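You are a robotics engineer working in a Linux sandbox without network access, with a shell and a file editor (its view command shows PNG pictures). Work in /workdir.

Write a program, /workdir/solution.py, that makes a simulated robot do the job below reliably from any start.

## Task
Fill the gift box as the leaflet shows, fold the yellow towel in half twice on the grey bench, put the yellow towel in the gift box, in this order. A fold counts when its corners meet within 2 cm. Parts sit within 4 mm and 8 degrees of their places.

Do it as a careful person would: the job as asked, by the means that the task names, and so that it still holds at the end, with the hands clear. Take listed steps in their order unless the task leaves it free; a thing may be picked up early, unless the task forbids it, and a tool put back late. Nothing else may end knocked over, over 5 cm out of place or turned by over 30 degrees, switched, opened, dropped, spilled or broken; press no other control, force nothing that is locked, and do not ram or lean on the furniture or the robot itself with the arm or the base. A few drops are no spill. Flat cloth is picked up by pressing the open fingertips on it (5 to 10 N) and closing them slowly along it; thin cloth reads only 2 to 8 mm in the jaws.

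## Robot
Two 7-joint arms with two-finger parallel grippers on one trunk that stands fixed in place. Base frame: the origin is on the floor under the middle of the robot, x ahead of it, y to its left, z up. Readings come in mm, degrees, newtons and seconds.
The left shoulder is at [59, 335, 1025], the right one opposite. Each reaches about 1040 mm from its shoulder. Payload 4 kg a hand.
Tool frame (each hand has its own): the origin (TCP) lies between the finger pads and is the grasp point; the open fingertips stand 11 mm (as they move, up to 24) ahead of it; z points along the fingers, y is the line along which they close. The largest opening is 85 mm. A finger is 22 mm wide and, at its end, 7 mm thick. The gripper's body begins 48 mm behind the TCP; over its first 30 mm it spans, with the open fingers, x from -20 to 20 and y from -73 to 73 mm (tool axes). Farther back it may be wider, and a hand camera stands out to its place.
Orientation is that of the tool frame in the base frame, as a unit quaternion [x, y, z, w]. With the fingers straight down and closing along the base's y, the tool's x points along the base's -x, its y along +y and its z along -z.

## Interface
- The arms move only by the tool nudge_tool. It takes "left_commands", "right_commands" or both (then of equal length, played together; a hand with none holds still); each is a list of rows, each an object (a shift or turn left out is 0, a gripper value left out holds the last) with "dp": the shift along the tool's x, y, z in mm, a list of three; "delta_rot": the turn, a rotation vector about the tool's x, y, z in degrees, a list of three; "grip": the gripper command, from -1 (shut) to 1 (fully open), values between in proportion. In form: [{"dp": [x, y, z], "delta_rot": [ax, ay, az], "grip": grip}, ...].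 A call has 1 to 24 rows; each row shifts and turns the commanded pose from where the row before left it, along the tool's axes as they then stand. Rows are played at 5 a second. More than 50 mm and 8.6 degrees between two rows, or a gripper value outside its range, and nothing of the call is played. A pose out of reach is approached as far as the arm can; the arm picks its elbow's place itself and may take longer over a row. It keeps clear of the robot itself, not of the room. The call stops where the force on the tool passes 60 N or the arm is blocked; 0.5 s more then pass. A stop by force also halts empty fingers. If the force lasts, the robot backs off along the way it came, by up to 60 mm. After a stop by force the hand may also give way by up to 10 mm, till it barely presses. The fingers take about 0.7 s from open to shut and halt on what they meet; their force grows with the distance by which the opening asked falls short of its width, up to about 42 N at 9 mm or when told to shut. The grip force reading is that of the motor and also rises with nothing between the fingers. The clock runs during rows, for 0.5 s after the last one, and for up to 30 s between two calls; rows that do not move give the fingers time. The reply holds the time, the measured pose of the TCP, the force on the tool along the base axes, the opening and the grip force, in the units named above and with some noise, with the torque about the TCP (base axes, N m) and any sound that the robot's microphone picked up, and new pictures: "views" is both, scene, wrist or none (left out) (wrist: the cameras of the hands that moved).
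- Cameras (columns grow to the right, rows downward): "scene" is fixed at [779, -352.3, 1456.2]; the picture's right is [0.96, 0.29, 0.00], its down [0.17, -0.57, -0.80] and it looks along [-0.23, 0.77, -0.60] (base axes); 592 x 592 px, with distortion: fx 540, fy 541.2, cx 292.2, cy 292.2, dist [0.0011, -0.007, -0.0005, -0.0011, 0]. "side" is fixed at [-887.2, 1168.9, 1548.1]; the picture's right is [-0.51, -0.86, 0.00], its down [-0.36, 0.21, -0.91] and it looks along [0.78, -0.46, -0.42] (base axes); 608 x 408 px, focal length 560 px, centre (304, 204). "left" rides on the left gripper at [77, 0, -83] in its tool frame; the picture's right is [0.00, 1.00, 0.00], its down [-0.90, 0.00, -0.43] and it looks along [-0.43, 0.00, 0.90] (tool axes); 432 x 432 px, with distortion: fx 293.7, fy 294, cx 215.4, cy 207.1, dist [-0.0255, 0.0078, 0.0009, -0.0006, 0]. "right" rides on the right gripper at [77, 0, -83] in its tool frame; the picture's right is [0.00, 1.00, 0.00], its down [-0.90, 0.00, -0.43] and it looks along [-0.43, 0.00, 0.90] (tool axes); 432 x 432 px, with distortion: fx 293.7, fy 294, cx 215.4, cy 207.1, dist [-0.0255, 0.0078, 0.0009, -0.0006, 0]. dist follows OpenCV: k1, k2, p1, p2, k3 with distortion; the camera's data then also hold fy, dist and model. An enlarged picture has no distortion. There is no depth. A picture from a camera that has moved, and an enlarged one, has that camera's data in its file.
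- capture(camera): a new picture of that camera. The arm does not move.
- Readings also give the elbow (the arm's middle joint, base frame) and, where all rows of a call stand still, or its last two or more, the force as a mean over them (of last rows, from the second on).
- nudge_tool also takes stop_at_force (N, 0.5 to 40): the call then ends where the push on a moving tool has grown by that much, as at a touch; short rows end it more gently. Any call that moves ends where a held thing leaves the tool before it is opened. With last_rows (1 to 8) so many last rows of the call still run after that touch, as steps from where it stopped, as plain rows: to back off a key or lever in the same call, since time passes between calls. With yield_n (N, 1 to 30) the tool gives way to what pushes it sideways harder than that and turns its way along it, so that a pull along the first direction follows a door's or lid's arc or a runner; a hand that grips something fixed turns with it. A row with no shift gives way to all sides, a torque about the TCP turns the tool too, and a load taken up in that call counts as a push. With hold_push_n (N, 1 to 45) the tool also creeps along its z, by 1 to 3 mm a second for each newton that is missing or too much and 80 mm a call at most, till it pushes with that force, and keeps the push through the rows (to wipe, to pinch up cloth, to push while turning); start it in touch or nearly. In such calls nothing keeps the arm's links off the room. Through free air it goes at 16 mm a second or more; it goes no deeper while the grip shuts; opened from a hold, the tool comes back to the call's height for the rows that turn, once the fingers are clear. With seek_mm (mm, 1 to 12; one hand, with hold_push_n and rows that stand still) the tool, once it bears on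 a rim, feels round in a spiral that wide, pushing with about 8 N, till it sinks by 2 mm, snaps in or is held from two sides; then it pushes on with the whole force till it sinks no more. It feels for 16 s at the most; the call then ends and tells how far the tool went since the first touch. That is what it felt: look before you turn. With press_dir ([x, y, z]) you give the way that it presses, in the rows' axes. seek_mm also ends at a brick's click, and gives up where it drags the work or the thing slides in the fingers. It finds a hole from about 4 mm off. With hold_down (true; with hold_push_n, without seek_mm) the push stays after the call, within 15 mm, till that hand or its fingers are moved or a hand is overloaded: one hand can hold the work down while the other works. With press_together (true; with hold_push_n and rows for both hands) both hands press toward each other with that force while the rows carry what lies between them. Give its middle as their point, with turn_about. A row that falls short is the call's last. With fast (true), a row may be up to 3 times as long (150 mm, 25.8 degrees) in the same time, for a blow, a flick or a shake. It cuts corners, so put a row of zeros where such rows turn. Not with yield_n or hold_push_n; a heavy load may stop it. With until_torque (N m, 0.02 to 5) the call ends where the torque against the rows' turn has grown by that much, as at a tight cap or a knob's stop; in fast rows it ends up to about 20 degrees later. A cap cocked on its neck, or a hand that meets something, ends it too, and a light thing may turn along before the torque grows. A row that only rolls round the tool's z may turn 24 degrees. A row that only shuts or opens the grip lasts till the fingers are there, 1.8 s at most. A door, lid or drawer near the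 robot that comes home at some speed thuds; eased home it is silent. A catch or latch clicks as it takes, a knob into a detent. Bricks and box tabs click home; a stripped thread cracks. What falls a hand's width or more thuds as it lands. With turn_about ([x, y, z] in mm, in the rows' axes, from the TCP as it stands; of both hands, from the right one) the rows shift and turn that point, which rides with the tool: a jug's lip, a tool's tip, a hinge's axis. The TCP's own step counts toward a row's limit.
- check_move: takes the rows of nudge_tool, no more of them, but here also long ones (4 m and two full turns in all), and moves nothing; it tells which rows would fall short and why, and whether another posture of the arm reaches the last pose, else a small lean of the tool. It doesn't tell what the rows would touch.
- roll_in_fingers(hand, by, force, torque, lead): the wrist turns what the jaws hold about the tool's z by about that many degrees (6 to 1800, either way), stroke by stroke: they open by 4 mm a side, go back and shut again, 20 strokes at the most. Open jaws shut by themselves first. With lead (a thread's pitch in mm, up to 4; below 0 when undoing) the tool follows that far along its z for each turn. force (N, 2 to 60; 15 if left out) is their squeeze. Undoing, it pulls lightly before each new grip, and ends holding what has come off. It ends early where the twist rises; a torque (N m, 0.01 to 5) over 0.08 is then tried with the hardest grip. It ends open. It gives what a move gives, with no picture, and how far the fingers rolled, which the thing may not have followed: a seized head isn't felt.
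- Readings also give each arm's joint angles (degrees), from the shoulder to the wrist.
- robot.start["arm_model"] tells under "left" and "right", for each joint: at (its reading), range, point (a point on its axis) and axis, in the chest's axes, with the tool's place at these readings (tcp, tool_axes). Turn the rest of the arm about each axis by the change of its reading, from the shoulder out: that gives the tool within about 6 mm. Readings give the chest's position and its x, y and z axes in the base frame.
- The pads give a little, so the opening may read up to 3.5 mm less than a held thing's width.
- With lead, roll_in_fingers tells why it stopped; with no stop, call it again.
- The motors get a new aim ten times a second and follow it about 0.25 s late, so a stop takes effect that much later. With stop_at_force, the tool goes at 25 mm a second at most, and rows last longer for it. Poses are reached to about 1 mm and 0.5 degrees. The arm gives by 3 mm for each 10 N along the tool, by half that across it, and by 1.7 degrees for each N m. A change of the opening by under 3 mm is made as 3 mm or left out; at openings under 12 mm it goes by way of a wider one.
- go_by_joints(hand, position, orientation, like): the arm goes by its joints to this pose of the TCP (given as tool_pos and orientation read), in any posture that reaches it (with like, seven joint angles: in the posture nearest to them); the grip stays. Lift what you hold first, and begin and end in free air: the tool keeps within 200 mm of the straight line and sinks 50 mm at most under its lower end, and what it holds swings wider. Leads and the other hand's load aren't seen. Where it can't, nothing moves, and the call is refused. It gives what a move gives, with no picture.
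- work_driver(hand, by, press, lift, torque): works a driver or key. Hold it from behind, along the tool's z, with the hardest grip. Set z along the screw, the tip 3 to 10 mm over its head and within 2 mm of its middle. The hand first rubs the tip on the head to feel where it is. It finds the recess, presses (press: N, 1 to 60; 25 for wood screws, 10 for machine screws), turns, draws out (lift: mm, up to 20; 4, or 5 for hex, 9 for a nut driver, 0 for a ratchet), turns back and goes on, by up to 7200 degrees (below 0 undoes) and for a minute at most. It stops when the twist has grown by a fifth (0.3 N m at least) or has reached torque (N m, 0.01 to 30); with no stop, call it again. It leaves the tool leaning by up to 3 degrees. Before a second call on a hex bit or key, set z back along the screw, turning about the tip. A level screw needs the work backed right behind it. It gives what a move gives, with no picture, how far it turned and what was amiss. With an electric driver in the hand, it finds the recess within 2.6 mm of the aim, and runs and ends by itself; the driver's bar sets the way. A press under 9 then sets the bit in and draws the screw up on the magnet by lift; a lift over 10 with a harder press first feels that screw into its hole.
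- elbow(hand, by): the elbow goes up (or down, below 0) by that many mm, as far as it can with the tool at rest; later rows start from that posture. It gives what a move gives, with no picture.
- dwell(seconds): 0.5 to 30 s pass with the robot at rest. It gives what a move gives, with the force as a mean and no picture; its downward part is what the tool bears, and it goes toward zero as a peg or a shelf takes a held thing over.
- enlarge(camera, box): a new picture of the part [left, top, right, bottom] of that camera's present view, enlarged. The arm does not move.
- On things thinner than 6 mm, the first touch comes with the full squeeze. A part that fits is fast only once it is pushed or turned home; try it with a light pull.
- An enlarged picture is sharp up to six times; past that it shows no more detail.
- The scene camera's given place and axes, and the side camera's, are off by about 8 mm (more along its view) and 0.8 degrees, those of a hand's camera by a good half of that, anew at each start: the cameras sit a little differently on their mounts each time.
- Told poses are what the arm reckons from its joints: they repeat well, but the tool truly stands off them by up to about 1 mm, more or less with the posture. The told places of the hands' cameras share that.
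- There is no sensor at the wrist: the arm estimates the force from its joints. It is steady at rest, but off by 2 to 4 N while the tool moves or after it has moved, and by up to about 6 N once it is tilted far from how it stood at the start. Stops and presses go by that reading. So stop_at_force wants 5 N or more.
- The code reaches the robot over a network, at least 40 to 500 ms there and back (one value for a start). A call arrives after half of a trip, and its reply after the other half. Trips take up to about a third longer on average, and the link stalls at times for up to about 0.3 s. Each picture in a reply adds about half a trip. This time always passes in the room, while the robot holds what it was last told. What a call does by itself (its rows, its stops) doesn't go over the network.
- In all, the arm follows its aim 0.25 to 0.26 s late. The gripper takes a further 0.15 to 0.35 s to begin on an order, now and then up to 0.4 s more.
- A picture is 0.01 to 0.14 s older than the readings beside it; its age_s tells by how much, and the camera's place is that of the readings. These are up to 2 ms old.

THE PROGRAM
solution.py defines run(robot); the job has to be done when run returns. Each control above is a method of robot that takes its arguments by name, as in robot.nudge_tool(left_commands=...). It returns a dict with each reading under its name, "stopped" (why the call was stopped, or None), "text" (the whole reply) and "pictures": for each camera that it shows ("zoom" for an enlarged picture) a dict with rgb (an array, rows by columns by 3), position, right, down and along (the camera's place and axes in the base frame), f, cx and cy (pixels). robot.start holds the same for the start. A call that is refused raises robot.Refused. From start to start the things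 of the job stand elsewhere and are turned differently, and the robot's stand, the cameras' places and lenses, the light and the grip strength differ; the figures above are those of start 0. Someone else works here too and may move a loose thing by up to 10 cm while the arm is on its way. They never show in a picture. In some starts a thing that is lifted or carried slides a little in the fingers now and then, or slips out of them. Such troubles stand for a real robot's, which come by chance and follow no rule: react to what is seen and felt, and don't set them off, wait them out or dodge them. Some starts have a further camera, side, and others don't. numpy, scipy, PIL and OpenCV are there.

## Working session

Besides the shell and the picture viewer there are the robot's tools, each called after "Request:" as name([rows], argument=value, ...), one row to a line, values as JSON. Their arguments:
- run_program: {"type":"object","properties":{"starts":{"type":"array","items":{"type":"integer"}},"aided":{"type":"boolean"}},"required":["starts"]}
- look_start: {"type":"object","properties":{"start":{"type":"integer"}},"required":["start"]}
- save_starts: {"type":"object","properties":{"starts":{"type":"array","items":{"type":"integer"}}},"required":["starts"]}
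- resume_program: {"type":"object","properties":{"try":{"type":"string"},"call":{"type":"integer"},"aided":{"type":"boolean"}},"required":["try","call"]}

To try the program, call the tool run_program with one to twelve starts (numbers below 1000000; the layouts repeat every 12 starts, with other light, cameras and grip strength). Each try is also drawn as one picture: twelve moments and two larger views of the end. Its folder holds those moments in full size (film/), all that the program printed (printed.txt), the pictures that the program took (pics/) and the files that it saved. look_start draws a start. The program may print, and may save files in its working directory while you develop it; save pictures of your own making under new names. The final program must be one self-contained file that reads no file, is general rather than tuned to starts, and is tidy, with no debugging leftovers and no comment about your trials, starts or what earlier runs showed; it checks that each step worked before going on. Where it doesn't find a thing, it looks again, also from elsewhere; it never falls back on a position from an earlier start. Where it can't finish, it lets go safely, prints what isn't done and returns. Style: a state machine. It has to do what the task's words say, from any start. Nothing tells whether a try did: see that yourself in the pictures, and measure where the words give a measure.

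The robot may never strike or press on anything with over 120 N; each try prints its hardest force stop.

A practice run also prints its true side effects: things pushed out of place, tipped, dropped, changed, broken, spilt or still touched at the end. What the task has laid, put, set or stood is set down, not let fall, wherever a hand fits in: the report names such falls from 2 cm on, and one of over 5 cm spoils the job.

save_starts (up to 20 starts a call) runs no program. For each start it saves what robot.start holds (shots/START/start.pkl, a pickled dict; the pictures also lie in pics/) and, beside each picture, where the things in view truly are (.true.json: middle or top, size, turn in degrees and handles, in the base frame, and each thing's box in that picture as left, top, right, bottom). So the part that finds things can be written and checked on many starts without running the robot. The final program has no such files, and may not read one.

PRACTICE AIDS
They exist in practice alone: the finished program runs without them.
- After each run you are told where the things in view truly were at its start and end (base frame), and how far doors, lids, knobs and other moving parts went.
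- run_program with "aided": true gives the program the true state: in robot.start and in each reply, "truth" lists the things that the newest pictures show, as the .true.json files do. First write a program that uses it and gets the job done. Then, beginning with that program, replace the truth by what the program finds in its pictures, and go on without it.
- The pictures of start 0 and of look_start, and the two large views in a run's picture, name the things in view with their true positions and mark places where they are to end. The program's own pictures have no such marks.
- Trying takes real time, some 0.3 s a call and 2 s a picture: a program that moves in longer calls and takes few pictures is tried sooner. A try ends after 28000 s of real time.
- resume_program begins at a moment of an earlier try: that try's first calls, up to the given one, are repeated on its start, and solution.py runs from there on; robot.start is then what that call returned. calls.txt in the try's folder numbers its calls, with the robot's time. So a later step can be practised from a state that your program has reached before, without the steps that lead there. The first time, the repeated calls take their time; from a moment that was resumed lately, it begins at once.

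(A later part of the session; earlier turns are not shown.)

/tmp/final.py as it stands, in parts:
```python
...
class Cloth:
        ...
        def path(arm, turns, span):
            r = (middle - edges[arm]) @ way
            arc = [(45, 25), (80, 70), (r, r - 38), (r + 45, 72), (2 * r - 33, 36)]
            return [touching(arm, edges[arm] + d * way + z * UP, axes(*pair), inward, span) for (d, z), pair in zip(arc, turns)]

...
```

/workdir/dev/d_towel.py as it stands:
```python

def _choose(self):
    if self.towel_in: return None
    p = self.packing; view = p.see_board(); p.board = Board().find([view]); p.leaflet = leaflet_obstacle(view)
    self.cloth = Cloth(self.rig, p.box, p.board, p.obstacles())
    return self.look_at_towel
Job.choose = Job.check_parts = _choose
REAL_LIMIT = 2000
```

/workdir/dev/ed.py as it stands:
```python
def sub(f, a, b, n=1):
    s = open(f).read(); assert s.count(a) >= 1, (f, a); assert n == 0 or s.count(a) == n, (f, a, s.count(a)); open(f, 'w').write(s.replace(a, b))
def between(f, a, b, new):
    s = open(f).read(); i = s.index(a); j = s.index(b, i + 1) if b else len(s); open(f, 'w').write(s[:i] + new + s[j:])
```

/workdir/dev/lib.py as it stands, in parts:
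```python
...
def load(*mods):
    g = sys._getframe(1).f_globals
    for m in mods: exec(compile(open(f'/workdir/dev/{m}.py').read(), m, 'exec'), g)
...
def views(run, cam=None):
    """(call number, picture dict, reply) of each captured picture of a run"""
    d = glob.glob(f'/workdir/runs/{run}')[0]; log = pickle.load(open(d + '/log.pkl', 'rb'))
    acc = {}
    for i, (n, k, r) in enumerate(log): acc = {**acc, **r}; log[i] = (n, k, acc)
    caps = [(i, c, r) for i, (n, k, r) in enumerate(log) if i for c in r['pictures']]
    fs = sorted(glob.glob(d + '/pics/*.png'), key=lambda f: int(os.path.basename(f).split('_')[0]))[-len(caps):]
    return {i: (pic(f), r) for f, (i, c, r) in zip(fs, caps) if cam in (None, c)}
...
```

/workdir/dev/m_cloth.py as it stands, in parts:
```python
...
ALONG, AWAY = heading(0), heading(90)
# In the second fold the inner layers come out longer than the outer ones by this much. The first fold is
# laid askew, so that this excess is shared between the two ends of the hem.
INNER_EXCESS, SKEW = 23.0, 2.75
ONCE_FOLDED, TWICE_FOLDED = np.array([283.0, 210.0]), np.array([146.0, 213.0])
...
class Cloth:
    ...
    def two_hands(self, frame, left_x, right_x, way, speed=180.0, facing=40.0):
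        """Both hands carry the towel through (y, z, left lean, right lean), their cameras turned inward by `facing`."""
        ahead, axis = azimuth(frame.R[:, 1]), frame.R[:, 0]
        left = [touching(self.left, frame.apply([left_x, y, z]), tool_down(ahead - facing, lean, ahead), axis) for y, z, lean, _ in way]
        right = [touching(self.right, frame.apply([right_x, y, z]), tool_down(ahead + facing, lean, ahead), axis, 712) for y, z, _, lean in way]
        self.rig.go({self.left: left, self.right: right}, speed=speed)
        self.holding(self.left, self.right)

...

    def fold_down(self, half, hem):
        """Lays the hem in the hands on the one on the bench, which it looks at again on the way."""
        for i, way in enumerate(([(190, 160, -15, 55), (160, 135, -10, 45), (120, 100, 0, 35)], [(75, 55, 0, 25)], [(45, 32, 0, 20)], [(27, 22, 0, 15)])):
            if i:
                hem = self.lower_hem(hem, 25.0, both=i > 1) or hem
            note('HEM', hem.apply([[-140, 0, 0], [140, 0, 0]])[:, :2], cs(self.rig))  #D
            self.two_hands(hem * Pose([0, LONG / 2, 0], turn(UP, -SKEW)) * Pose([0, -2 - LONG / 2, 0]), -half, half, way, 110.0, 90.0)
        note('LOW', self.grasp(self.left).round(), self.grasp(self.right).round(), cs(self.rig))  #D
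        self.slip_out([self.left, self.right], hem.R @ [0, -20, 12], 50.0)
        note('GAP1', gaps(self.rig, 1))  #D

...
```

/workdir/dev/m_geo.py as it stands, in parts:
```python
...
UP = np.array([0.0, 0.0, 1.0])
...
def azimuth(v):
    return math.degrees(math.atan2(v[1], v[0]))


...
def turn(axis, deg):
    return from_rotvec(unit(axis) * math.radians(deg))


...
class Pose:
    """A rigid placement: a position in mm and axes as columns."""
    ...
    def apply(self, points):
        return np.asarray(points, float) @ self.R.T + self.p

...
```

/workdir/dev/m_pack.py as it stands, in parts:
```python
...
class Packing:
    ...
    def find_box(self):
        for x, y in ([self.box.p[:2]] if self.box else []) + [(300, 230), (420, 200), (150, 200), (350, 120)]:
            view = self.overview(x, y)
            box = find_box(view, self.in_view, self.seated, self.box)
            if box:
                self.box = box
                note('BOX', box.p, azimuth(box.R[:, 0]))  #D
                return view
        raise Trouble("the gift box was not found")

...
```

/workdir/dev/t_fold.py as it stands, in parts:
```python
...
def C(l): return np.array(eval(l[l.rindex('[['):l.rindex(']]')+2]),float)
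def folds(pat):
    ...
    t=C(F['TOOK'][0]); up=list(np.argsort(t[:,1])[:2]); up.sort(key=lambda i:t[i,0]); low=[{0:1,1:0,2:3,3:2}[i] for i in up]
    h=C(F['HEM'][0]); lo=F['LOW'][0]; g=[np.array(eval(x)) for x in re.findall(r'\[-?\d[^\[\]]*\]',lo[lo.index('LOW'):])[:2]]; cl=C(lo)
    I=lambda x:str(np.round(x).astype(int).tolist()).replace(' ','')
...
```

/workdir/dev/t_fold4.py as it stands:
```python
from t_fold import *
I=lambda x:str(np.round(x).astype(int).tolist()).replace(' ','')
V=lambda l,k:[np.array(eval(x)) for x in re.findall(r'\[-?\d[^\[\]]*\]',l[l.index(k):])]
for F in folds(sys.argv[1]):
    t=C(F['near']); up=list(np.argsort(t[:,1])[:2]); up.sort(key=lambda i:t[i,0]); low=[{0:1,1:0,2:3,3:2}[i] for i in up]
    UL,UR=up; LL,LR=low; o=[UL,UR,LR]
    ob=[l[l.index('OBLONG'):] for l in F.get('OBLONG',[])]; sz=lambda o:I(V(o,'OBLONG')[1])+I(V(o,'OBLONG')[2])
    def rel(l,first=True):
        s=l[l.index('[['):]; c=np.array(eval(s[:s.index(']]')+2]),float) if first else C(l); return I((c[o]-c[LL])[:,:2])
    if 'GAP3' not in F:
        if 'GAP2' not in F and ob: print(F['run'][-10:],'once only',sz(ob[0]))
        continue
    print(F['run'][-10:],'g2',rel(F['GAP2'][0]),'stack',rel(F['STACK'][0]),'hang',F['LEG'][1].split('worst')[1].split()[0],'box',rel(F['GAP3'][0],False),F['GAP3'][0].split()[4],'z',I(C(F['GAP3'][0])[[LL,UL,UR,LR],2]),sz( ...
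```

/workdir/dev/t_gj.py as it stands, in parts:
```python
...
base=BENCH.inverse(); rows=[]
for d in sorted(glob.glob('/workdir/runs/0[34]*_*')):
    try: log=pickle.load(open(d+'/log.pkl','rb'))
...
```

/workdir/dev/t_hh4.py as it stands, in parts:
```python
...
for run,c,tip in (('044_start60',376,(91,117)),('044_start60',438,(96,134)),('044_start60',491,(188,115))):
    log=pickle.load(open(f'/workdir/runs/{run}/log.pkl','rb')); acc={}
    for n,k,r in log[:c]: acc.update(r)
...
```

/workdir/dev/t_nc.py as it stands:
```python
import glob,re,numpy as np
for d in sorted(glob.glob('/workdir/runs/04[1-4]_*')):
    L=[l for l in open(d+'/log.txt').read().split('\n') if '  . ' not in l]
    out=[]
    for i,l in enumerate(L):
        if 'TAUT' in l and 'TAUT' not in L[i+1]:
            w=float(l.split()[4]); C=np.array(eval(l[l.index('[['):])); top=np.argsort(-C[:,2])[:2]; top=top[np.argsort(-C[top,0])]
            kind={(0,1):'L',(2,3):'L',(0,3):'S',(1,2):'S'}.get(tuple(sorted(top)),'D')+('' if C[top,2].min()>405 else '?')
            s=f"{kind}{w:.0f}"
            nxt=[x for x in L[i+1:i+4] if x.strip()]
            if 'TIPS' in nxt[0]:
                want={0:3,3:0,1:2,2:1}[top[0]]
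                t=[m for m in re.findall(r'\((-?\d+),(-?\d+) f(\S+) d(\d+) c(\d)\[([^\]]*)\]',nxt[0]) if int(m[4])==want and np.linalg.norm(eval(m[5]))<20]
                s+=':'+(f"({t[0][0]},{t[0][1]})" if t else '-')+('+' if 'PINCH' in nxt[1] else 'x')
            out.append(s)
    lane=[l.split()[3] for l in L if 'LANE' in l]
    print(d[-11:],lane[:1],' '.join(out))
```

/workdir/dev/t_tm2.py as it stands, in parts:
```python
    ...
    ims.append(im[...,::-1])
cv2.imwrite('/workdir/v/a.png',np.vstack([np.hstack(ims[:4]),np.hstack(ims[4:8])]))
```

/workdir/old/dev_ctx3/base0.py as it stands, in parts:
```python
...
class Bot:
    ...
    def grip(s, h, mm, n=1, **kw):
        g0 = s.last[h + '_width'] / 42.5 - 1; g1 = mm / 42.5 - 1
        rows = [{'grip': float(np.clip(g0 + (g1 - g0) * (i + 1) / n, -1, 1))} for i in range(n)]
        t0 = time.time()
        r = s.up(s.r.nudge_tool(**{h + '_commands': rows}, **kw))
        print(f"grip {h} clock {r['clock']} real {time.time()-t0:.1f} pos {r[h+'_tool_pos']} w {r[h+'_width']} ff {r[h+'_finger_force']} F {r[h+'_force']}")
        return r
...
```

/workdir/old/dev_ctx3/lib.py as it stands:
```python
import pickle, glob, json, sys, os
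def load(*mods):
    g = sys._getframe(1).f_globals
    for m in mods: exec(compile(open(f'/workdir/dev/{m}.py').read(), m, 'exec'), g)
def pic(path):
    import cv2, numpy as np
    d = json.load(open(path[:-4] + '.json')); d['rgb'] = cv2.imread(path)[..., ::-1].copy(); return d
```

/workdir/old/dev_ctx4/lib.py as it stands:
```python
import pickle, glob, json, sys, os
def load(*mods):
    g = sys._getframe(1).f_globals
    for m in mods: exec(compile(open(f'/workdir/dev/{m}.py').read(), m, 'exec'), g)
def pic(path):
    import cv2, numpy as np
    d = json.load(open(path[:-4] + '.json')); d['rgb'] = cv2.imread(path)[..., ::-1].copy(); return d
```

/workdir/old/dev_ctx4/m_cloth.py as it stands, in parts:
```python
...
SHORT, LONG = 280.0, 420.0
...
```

```bash
cd /workdir/dev; python3 t_fold.py '047_*'; python3 t_fold4.py '047_*'; python3 t_nc.py | tail -0; ./lg 047 'TROUBLE\|REFUSED\|NEARHANDS\|real\|LANE' 150; ls ../runs/047_start72
```

```text
047_start72@356 hem0y[59,49] low-grasp L[-12,0] R[13,-2] grasp-lowerC L[6,32] R[-22,19] gap1 L[-5,-4] R[-10,-8] g2 17 [[-3,-5],[-6,-5],[11,0]] g3 18
047_start73@346 hem0y[49,63] low-grasp L[-7,-1] R[12,0] grasp-lowerC L[4,30] R[-21,17] gap1 L[-10,3] R[-12,-16] g2 21 [[-9,3],[-10,-5],[3,11]] g3 15
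047_start78@337 hem0y[48,47] low-grasp L[-14,0] R[11,-3] grasp-lowerC L[8,29] R[-22,22] gap1 L[-5,1] R[-12,-12] g2 19 [[-5,1],[-5,-12],[9,1]] g3 20
047_start80@429 hem0y[62,37] low-grasp L[-8,2] R[13,-4] grasp-lowerC L[5,32] R[-21,21] gap1 L[-5,3] R[-10,4] g2 15 [[-5,2],[-10,1],[4,-5]] g3 17
047_start81@365 hem0y[46,51] low-grasp L[-15,-1] R[14,-3] grasp-lowerC L[7,30] R[-23,20] gap1 L[-7,3] R[-10,-8] g2 14 [[-5,3],[-7,-3],[5,3]] g3 14
047_start82@397 hem0y[47,51] low-grasp L[-11,0] R[14,-1] grasp-lowerC L[5,30] R[-22,18] gap1 L[-6,4] R[-9,-7] g2 16 [[-7,5],[-10,-1],[5,4]] g3 16
47_start72 g2 [[-3,-5],[-6,-5],[11,0]] stack [[-8,-5],[-15,-3],[0,11]] hang 36 box [[-7,7],[-11,9],[7,9]] 18 z [3,8,18,23] [150,211][151,218]
47_start73 g2 [[-9,3],[-10,-5],[3,11]] stack [[-14,2],[-17,0],[-4,19]] hang 41 box [[-12,5],[-13,3],[1,9]] 15 z [3,10,16,26] [145,211][149,214]
47_start78 g2 [[-5,1],[-5,-12],[9,1]] stack [[-9,0],[-11,-9],[0,8]] hang 38 box [[-11,17],[-15,9],[-3,19]] 20 z [3,6,17,26] [148,208][151,215]
47_start80 g2 [[-5,2],[-10,1],[4,-5]] stack [[-9,4],[-12,2],[4,6]] hang 32 box [[-7,9],[-9,5],[6,-3]] 17 z [7,8,13,22] [144,211][148,216]
47_start81 g2 [[-5,3],[-7,-3],[5,3]] stack [[-8,2],[-11,0],[3,14]] hang 36 box [[-9,6],[-12,6],[2,6]] 14 z [3,7,14,28] [145,216][150,220]
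47_start82 g2 [[-7,5],[-10,-1],[5,4]] stack [[-9,4],[-12,1],[3,16]] hang 40 box [[-6,8],[-8,6],[9,4]] 16 z [3,8,14,27] [148,212][151,218]
== runs/047_start72
[310 500.9] LANE -10 [-202.3,178.4]
[419 746.9] real 2051.2
== runs/047_start73
[280 444.2] LANE 77.5 [-137.8,277.5]
[289 463.1] TROUBLE take_ends a move was cut short (stopped in row 4 (left hand): the held thing left the tool; the commanded pose is now the measured
[411 748.1] real 2107.5
== runs/047_start78
[272 359.7] LANE 26.3 [-189.3,226.3]
[282 379.8] TROUBLE take_ends a move was cut short (stopped in row 9 (left hand): the held thing left the tool; the commanded pose is now the measured
[400 605.4] real 1804.8
== runs/047_start80
[286 477.6] TROUBLE put_in the black face paint stick slipped from the fingers
[374 627.5] LANE -0.2 [-294.2,199.8]
[383 650.6] TROUBLE take_ends the fingers did not get hold of the towel
[492 898.4] real 2350.2
== runs/047_start81
[135 214] TROUBLE take the bead box is not where it was
[318 525.9] LANE 3.9 [-146.1,185.1]
[428 768.2] real 2128.5
== runs/047_start82
[345 446.9] LANE 66.9 [-239.7,266.9]
[460 672.7] real 1961.2
calls.txt
film
film.png
log.pkl
log.txt
pics
printed.txt
solution.pyException ignored on flushing sys.stdout:
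BrokenPipeError: [Errno 32] Broken pipe
```

```bash
cd /workdir/dev; cat > t_fold5.py <<'E'
from t_fold import *
I=lambda x:str(np.round(x).astype(int).tolist()).replace(' ','')
V=lambda l,k:[np.array(eval(x)) for x in re.findall(r'\[-?\d[^\[\]]*\]',l[l.index(k):])]
def first(l): s=l[l.index('[['):]; return np.array(eval(s[:s.index(']]')+2]),float)
for F in folds(sys.argv[1]):
    if 'GAP3' not in F: continue
    t=C(F['near']); up=list(np.argsort(t[:,1])[:2]); up.sort(key=lambda i:t[i,0]); low=[{0:1,1:0,2:3,3:2}[i] for i in up]
    UL,UR=up; LL,LR=low; o=[LL,UL,UR,LR]
    a,b=first(F['GAP3'][0]),C(F['GAP3'][0])
    import pickle
    log=pickle.load(open(glob.glob('/workdir/runs/*'+F['run'])[0]+'/log.pkl','rb'))
    bx=[x for n,k,r in log for x in r.get('truth',[]) if x['name']=='gift box' and 'centre' in x][-1]; best=None
    for y in (bx['yaw']+45,bx['yaw']+225):
        c,s=np.cos(np.radians(y)),np.sin(np.radians(y)); R=np.array([[c,-s,0],[s,c,0],[0,0,1]]); d=(b-a@R); cen=np.array(bx['centre'])@np.array([[.7071,.7071,0],[-.7071,.7071,0],[0,0,1]])-[0,510,0]
        e=np.abs(d.mean(0)[:2]+(cen@R)[:2])[1]
        if best is None or e<best[0]: best=e,R,d.mean(0)
    _,R,d=best; g=V(F['LEG'][2],'LEG')[0]@R+d; l3=first(F['LEG'][2])@R+d
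    st=first(F['STACK'][0]); g1=V(F['LEG'][1],'LEG')[0]
    print(F['run'][-10:],'w',F['STACK'][0].split()[3],'stack',I(st[o][:,1:]),'grasp',I(g),'before',I(l3[o]),'after',I(b[o]))
E
python3 t_fold5.py '04[3-7]_*'
```

```text
43_start51 w 8.8 stack [[-30,12],[-19,17],[-19,33],[-17,44]] grasp [-16,-74,29] before [[-67,-100,40],[-76,-88,34],[-70,-81,49],[-56,-80,64]] after [[-70,-112,3],[-79,-95,8],[-74,-99,12],[-62,-105,21]]
43_start55 w 9.2 stack [[-31,11],[-27,19],[-26,30],[-15,44]] grasp [-16,-75,31] before [[-53,-112,35],[-66,-101,47],[-68,-94,55],[-58,-84,59]] after [[-60,-124,3],[-71,-114,8],[-71,-112,18],[-60,-107,26]]
43_start59 w 9.2 stack [[-28,12],[-21,15],[-28,26],[-13,47]] grasp [-16,-72,28] before [[-62,-96,36],[-71,-89,35],[-76,-88,50],[-61,-71,60]] after [[-65,-104,3],[-73,-96,7],[-78,-101,13],[-63,-101,28]]
44_start62 w 9.2 stack [[-25,9],[-21,10],[-27,23],[-15,37]] grasp [-15,-73,29] before [[-65,-97,35],[-77,-90,29],[-68,-94,47],[-55,-82,53]] after [[-69,-104,5],[-79,-91,7],[-71,-101,12],[-61,-95,21]]
44_start65 w 8.8 stack [[-26,5],[-22,16],[-26,25],[-20,39]] grasp [-15,-71,29] before [[-57,-102,30],[-72,-89,38],[-72,-89,48],[-57,-83,58]] after [[-66,-106,3],[-75,-95,8],[-76,-97,15],[-62,-99,22]]
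47_start72 w 9.6 stack [[-25,7],[-30,14],[-28,27],[-14,43]] grasp [-16,-75,31] before [[-56,-109,31],[-64,-105,42],[-72,-98,53],[-56,-80,61]] after [[-65,-119,3],[-72,-112,8],[-76,-110,18],[-58,-110,23]]
47_start73 w 9.2 stack [[-28,9],[-26,20],[-28,31],[-9,40]] grasp [-14,-72,28] before [[-51,-99,35],[-65,-92,40],[-68,-90,51],[-53,-75,55]] after [[-60,-104,3],[-72,-99,10],[-73,-101,16],[-59,-95,26]]
47_start78 w 9.2 stack [[-24,3],[-24,9],[-33,21],[-16,34]] grasp [-14,-72,28] before [[-43,-109,18],[-63,-91,32],[-64,-95,49],[-52,-81,49]] after [[-54,-112,3],[-65,-95,6],[-69,-103,17],[-57,-93,26]]
47_start80 w 9.7 stack [[-23,10],[-19,15],[-21,20],[-17,45]] grasp [-15,-71,29] before [[-59,-89,34],[-67,-84,34],[-69,-84,41],[-52,-77,61]] after [[-67,-93,7],[-74,-84,8],[-76,-88,13],[-61,-96,22]]
47_start81 w 8.8 stack [[-28,11],[-26,15],[-28,27],[-14,47]] grasp [-17,-73,29] before [[-63,-100,35],[-73,-94,37],[-76,-92,48],[-60,-76,61]] after [[-67,-107,3],[-76,-101,7],[-79,-101,14],[-65,-101,28]]
47_start82 w 9.6 stack [[-28,10],[-24,16],[-27,27],[-12,47]] grasp [-19,-75,29] before [[-66,-103,38],[-72,-97,40],[-75,-94,52],[-60,-79,63]] after [[-72,-110,3],[-78,-102,8],[-80,-104,14],[-63,-106,27]]
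```

View /workdir/runs/047_start78/film.png

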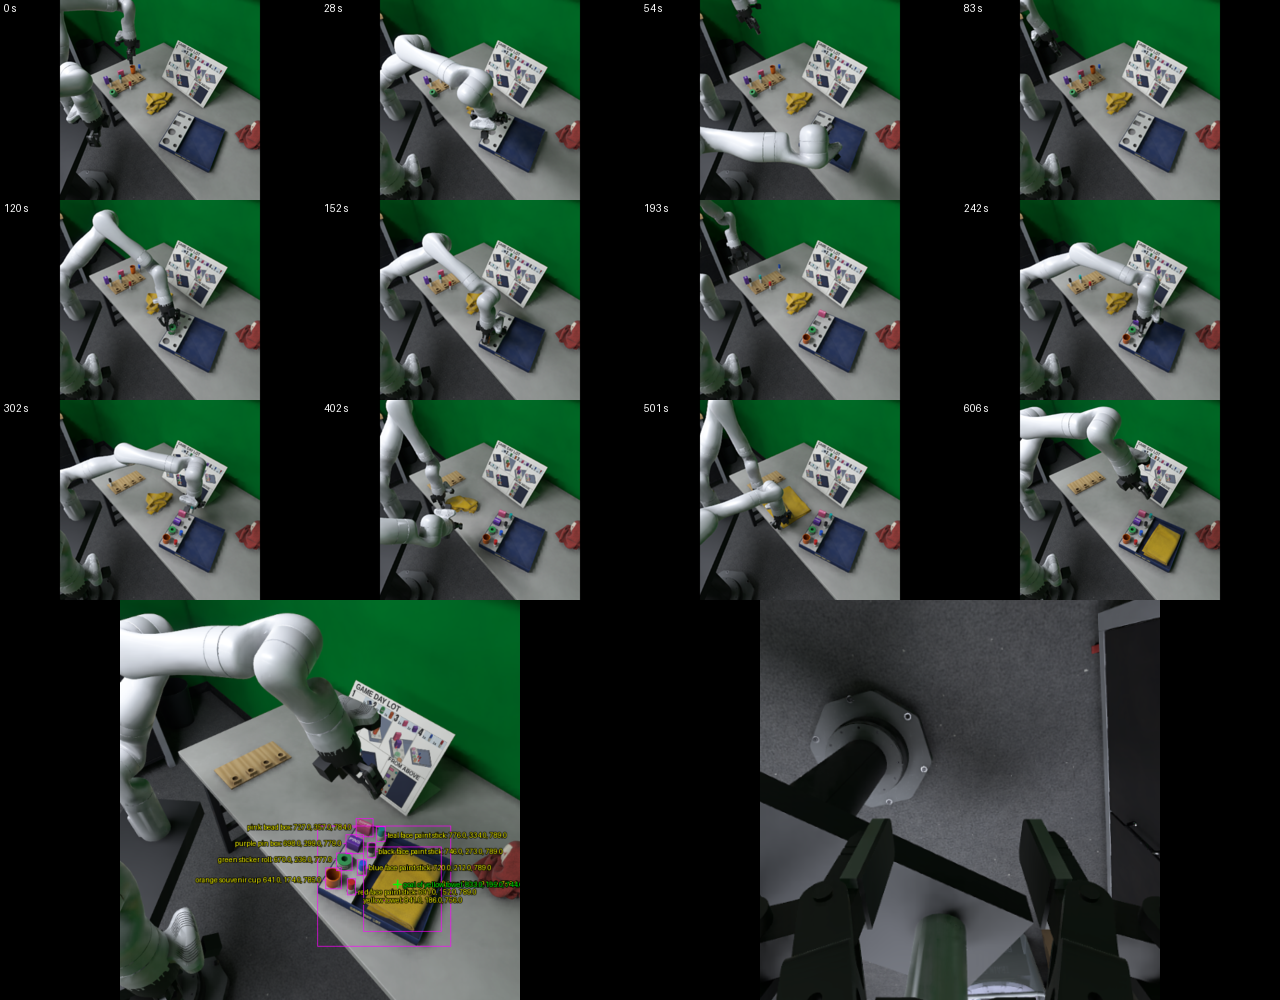

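```bash
cd /workdir/dev; cat > t_bite2.py <<'E'
from lib import *
from t_fold import folds, C, re, np
import cv2
rows=[]
for F in folds('04*_*'):
    c=C(F['GAP1'][0]); t=C(F['near']); up=list(np.argsort(t[:,1])[:2]); up.sort(key=lambda i:t[i,0])
    lo=F['LOW'][0]; g=[np.array(eval(x)) for x in re.findall(r'\[-?\d[^\[\]]*\]',lo[lo.index('LOW'):])[:2]]
    run=os.path.basename(glob.glob('/workdir/runs/*'+F['run'])[0]); V=views(run)
    for k,h in enumerate(('left','right')):
        ks=[int(l.split()[0][1:]) for l in F['CORNER'] if l.split()[3]==h]
        n=ks[-2]; p,r=V[n]
        rows.append((h,g[k][1]-c[up[k],1],run[-11:],n,p,r[h+'_width']))
pickle.dump(rows,open('/tmp/bite.pkl','wb'))
ims=[]
for h in('left','right'):
    R=sorted([r for r in rows if r[0]==h],key=lambda r:r[1]); R=R[:4]+R[len(R)//2-2:len(R)//2+2]+R[-4:]
    for r in R:
        p=r[4]; cx,cy=int(p['cx']),int(p['cy']); im=cv2.resize(p['rgb'][cy-40:cy+120,cx-50:cx+50],None,fx=2.6,fy=2.6,interpolation=cv2.INTER_CUBIC)
        im=(255*(im/255.)**0.7).astype(np.uint8)[...,::-1].copy(); cv2.putText(im,f"{h[0]} {r[1]:.0f} w{r[5]}",(4,20),0,0.7,(0,0,255),2); ims.append(im)
cv2.imwrite('/workdir/v/a.png',np.vstack([np.hstack(ims[i:i+6]) for i in range(0,24,6)]))
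E
python3 t_bite2.py
```

```text
(no output)
```

View /workdir/v/a.png

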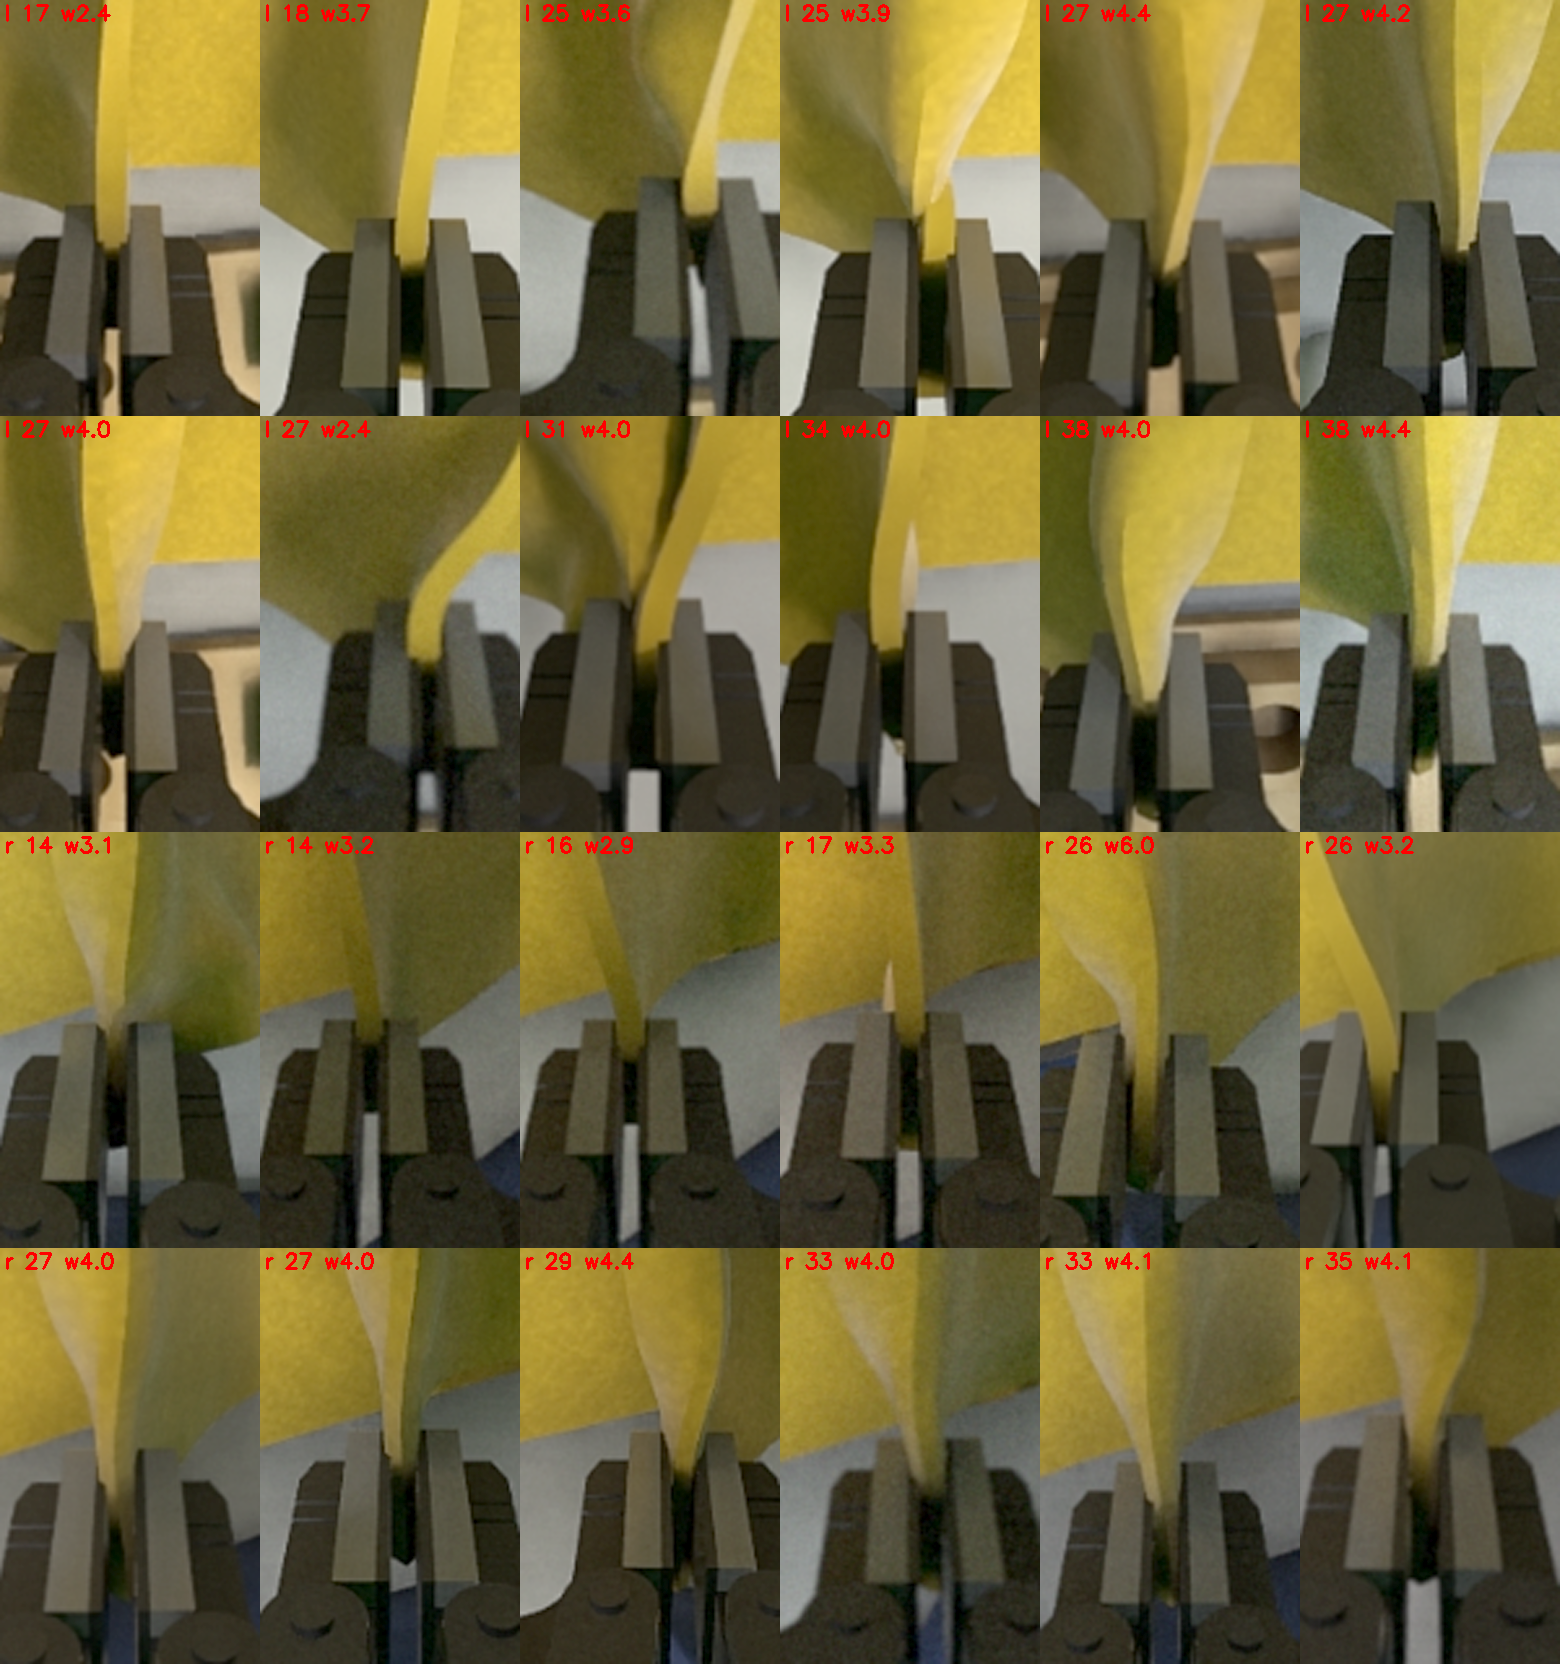

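```bash
cd /workdir/dev; cat > t_bite3.py <<'E'
from lib import *
from t_fold import folds, C, re, np
rows=[]
for F in folds('0[34]*_*'):
    try: c=C(F['GAP1'][0]); F['CORNER']
    except Exception: continue
    t=C(F['near']); up=list(np.argsort(t[:,1])[:2]); up.sort(key=lambda i:t[i,0]); low=[{0:1,1:0,2:3,3:2}[i] for i in up]
    lo=F['LOW'][0]; g=[np.array(eval(x)) for x in re.findall(r'\[-?\d[^\[\]]*\]',lo[lo.index('LOW'):])[:2]]
    d=glob.glob('/workdir/runs/*'+F['run'])[0]; log=pickle.load(open(d+'/log.pkl','rb'))
    H=F['HEM'][2]; n=int(H.split()[0][1:]); e=np.array(eval(H[H.index('[['):H.index(']]')+2])); acc={}
    for _,_,r in log[:n+1]: acc.update(r)
    h0=C(F['HEM'][0]); cl=C(lo)
    for k,h in enumerate(('left','right')):
        rows.append((k,g[k][1]-c[up[k],1],acc[h+'_width'],e[k,1],h0[low[k],1],float(F['PINCH'][k].split()[5]),acc[h+'_finger_force'],e[k,1]-c[low[k],1],c[low[k],1]-cl[low[k],1]))
R=np.array(rows)
for k in (0,1):
    r=R[R[:,0]==k]; print(' '.join(f'{a[1]:.0f}/{a[2]}/{a[3]:.0f}' for a in r[np.argsort(r[:,1])]))
    print('est-final',r[:,7].mean().round(1),r[:,7].std().round(1),'lower moved at release',r[:,8].mean().round(1),r[:,8].std().round(1))
y=R[:,1]-R[:,8]*0
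for name,X in (('const',[]),('hem',[R[:,3]]),('w',[np.clip(R[:,2],3.1,4)]),('both',[R[:,3],np.clip(R[:,2],3.1,4)]),('bothclip',[np.clip(R[:,3],30,60),np.clip(R[:,2],3.2,4)])):
    A=np.column_stack([R[:,0]==0,R[:,0]==1,*X]).astype(float); b=np.linalg.lstsq(A,y,rcond=None)[0]; e=y-A@b
    print(name,b.round(2),e.std().round(2),np.sort(e.round())[[0,1,2,-3,-2,-1]])
E
python3 t_bite3.py
```

```text
17/2.4/44 18/3.7/26 24/4.2/41 24/3.0/49 25/3.6/33 25/3.9/43 26/3.9/46 26/3.8/54 26/4.0/45 26/4.0/43 26/4.1/45 27/4.0/46 27/2.4/47 27/4.1/44 27/4.4/49 27/4.2/50 28/4.5/47 28/4.0/49 29/4.1/44 31/4.0/48 31/4.0/58 34/4.0/55 38/4.4/54 38/4.0/52
est-final -1.8 2.5 lower moved at release -0.5 0.8
14/3.2/24 14/3.1/48 16/2.9/30 17/3.3/37 24/3.4/53 25/3.9/48 25/4.1/50 26/3.9/55 26/6.0/43 26/3.2/42 27/3.8/51 27/4.0/51 27/4.0/47 27/3.6/44 27/4.0/57 28/4.2/45 28/4.1/51 28/4.0/45 28/4.0/53 29/4.4/44 29/4.2/63 33/4.0/53 33/4.1/63 35/4.1/46
est-final -0.6 1.1 lower moved at release -0.1 0.3
const [27.29 25.79] 5.06 [-12. -12. -10.   9.  11.  11.]
hem [7.57 5.5  0.43] 3.84 [-12.  -9.  -5.   7.   8.  10.]
w [-13.96 -14.7   10.74] 3.74 [-8. -6. -5.  8.  9.  9.]
both [-15.52 -16.86   0.29   7.67] 3.15 [-7. -4. -3.  7.  8.  8.]
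bothclip [-19.07 -20.31   0.31   8.31] 3.2 [-7. -4. -4.  7.  8.  8.]
```

```bash
cd /workdir/dev; cp m_cloth.py /tmp/m_cloth_047.py; python3 - <<'E'
from ed import *
sub('m_cloth.py', """The first fold is
# laid askew, so that this excess is shared between the two ends of the hem.
INNER_EXCESS, SKEW = 23.0, 2.75""", """The first fold is
# laid a little to the left, so that this excess is shared between the two ends of the hem.
INNER_EXCESS, HEM_SHIFT = 23.0, 10.0""")
sub('m_cloth.py', '''    def fold_down(self, half, hem):''', '''    def release_frame(self, half, hem):
        """The frame in which to let go of the upper hem, so that it falls on the lower one.

        It falls farther from a deep grip; such a grip reads thicker, and has left the lower hem farther back."""
        lows = np.clip(hem.apply([[-SHORT / 2, 0, 0], [SHORT / 2, 0, 0]])[:, 1], 25, 65)
        left, right = 0.3 * (lows - 47) + 7.7 * (np.clip([self.left.width, self.right.width], 3.1, 4.0) - 3.8) - [1.0, 3.5]
        return hem * Pose([-HEM_SHIFT, (left + right) / 2, 0], turn(UP, azimuth([2 * half, right - left, 0])))

    def fold_down(self, half, hem):''')
sub('m_cloth.py', "self.two_hands(hem * Pose([0, LONG / 2, 0], turn(UP, -SKEW)) * Pose([0, -2 - LONG / 2, 0]), -half", "self.two_hands(self.release_frame(half, hem), -half")
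E
grep -n "def azimuth" -A3 m_geo.py; grep -n SKEW m_*.py; ./mj d_towel.py
```

```text
38:def azimuth(v):
39-    return math.degrees(math.atan2(v[1], v[0]))
40-
41-
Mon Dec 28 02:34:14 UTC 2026
```

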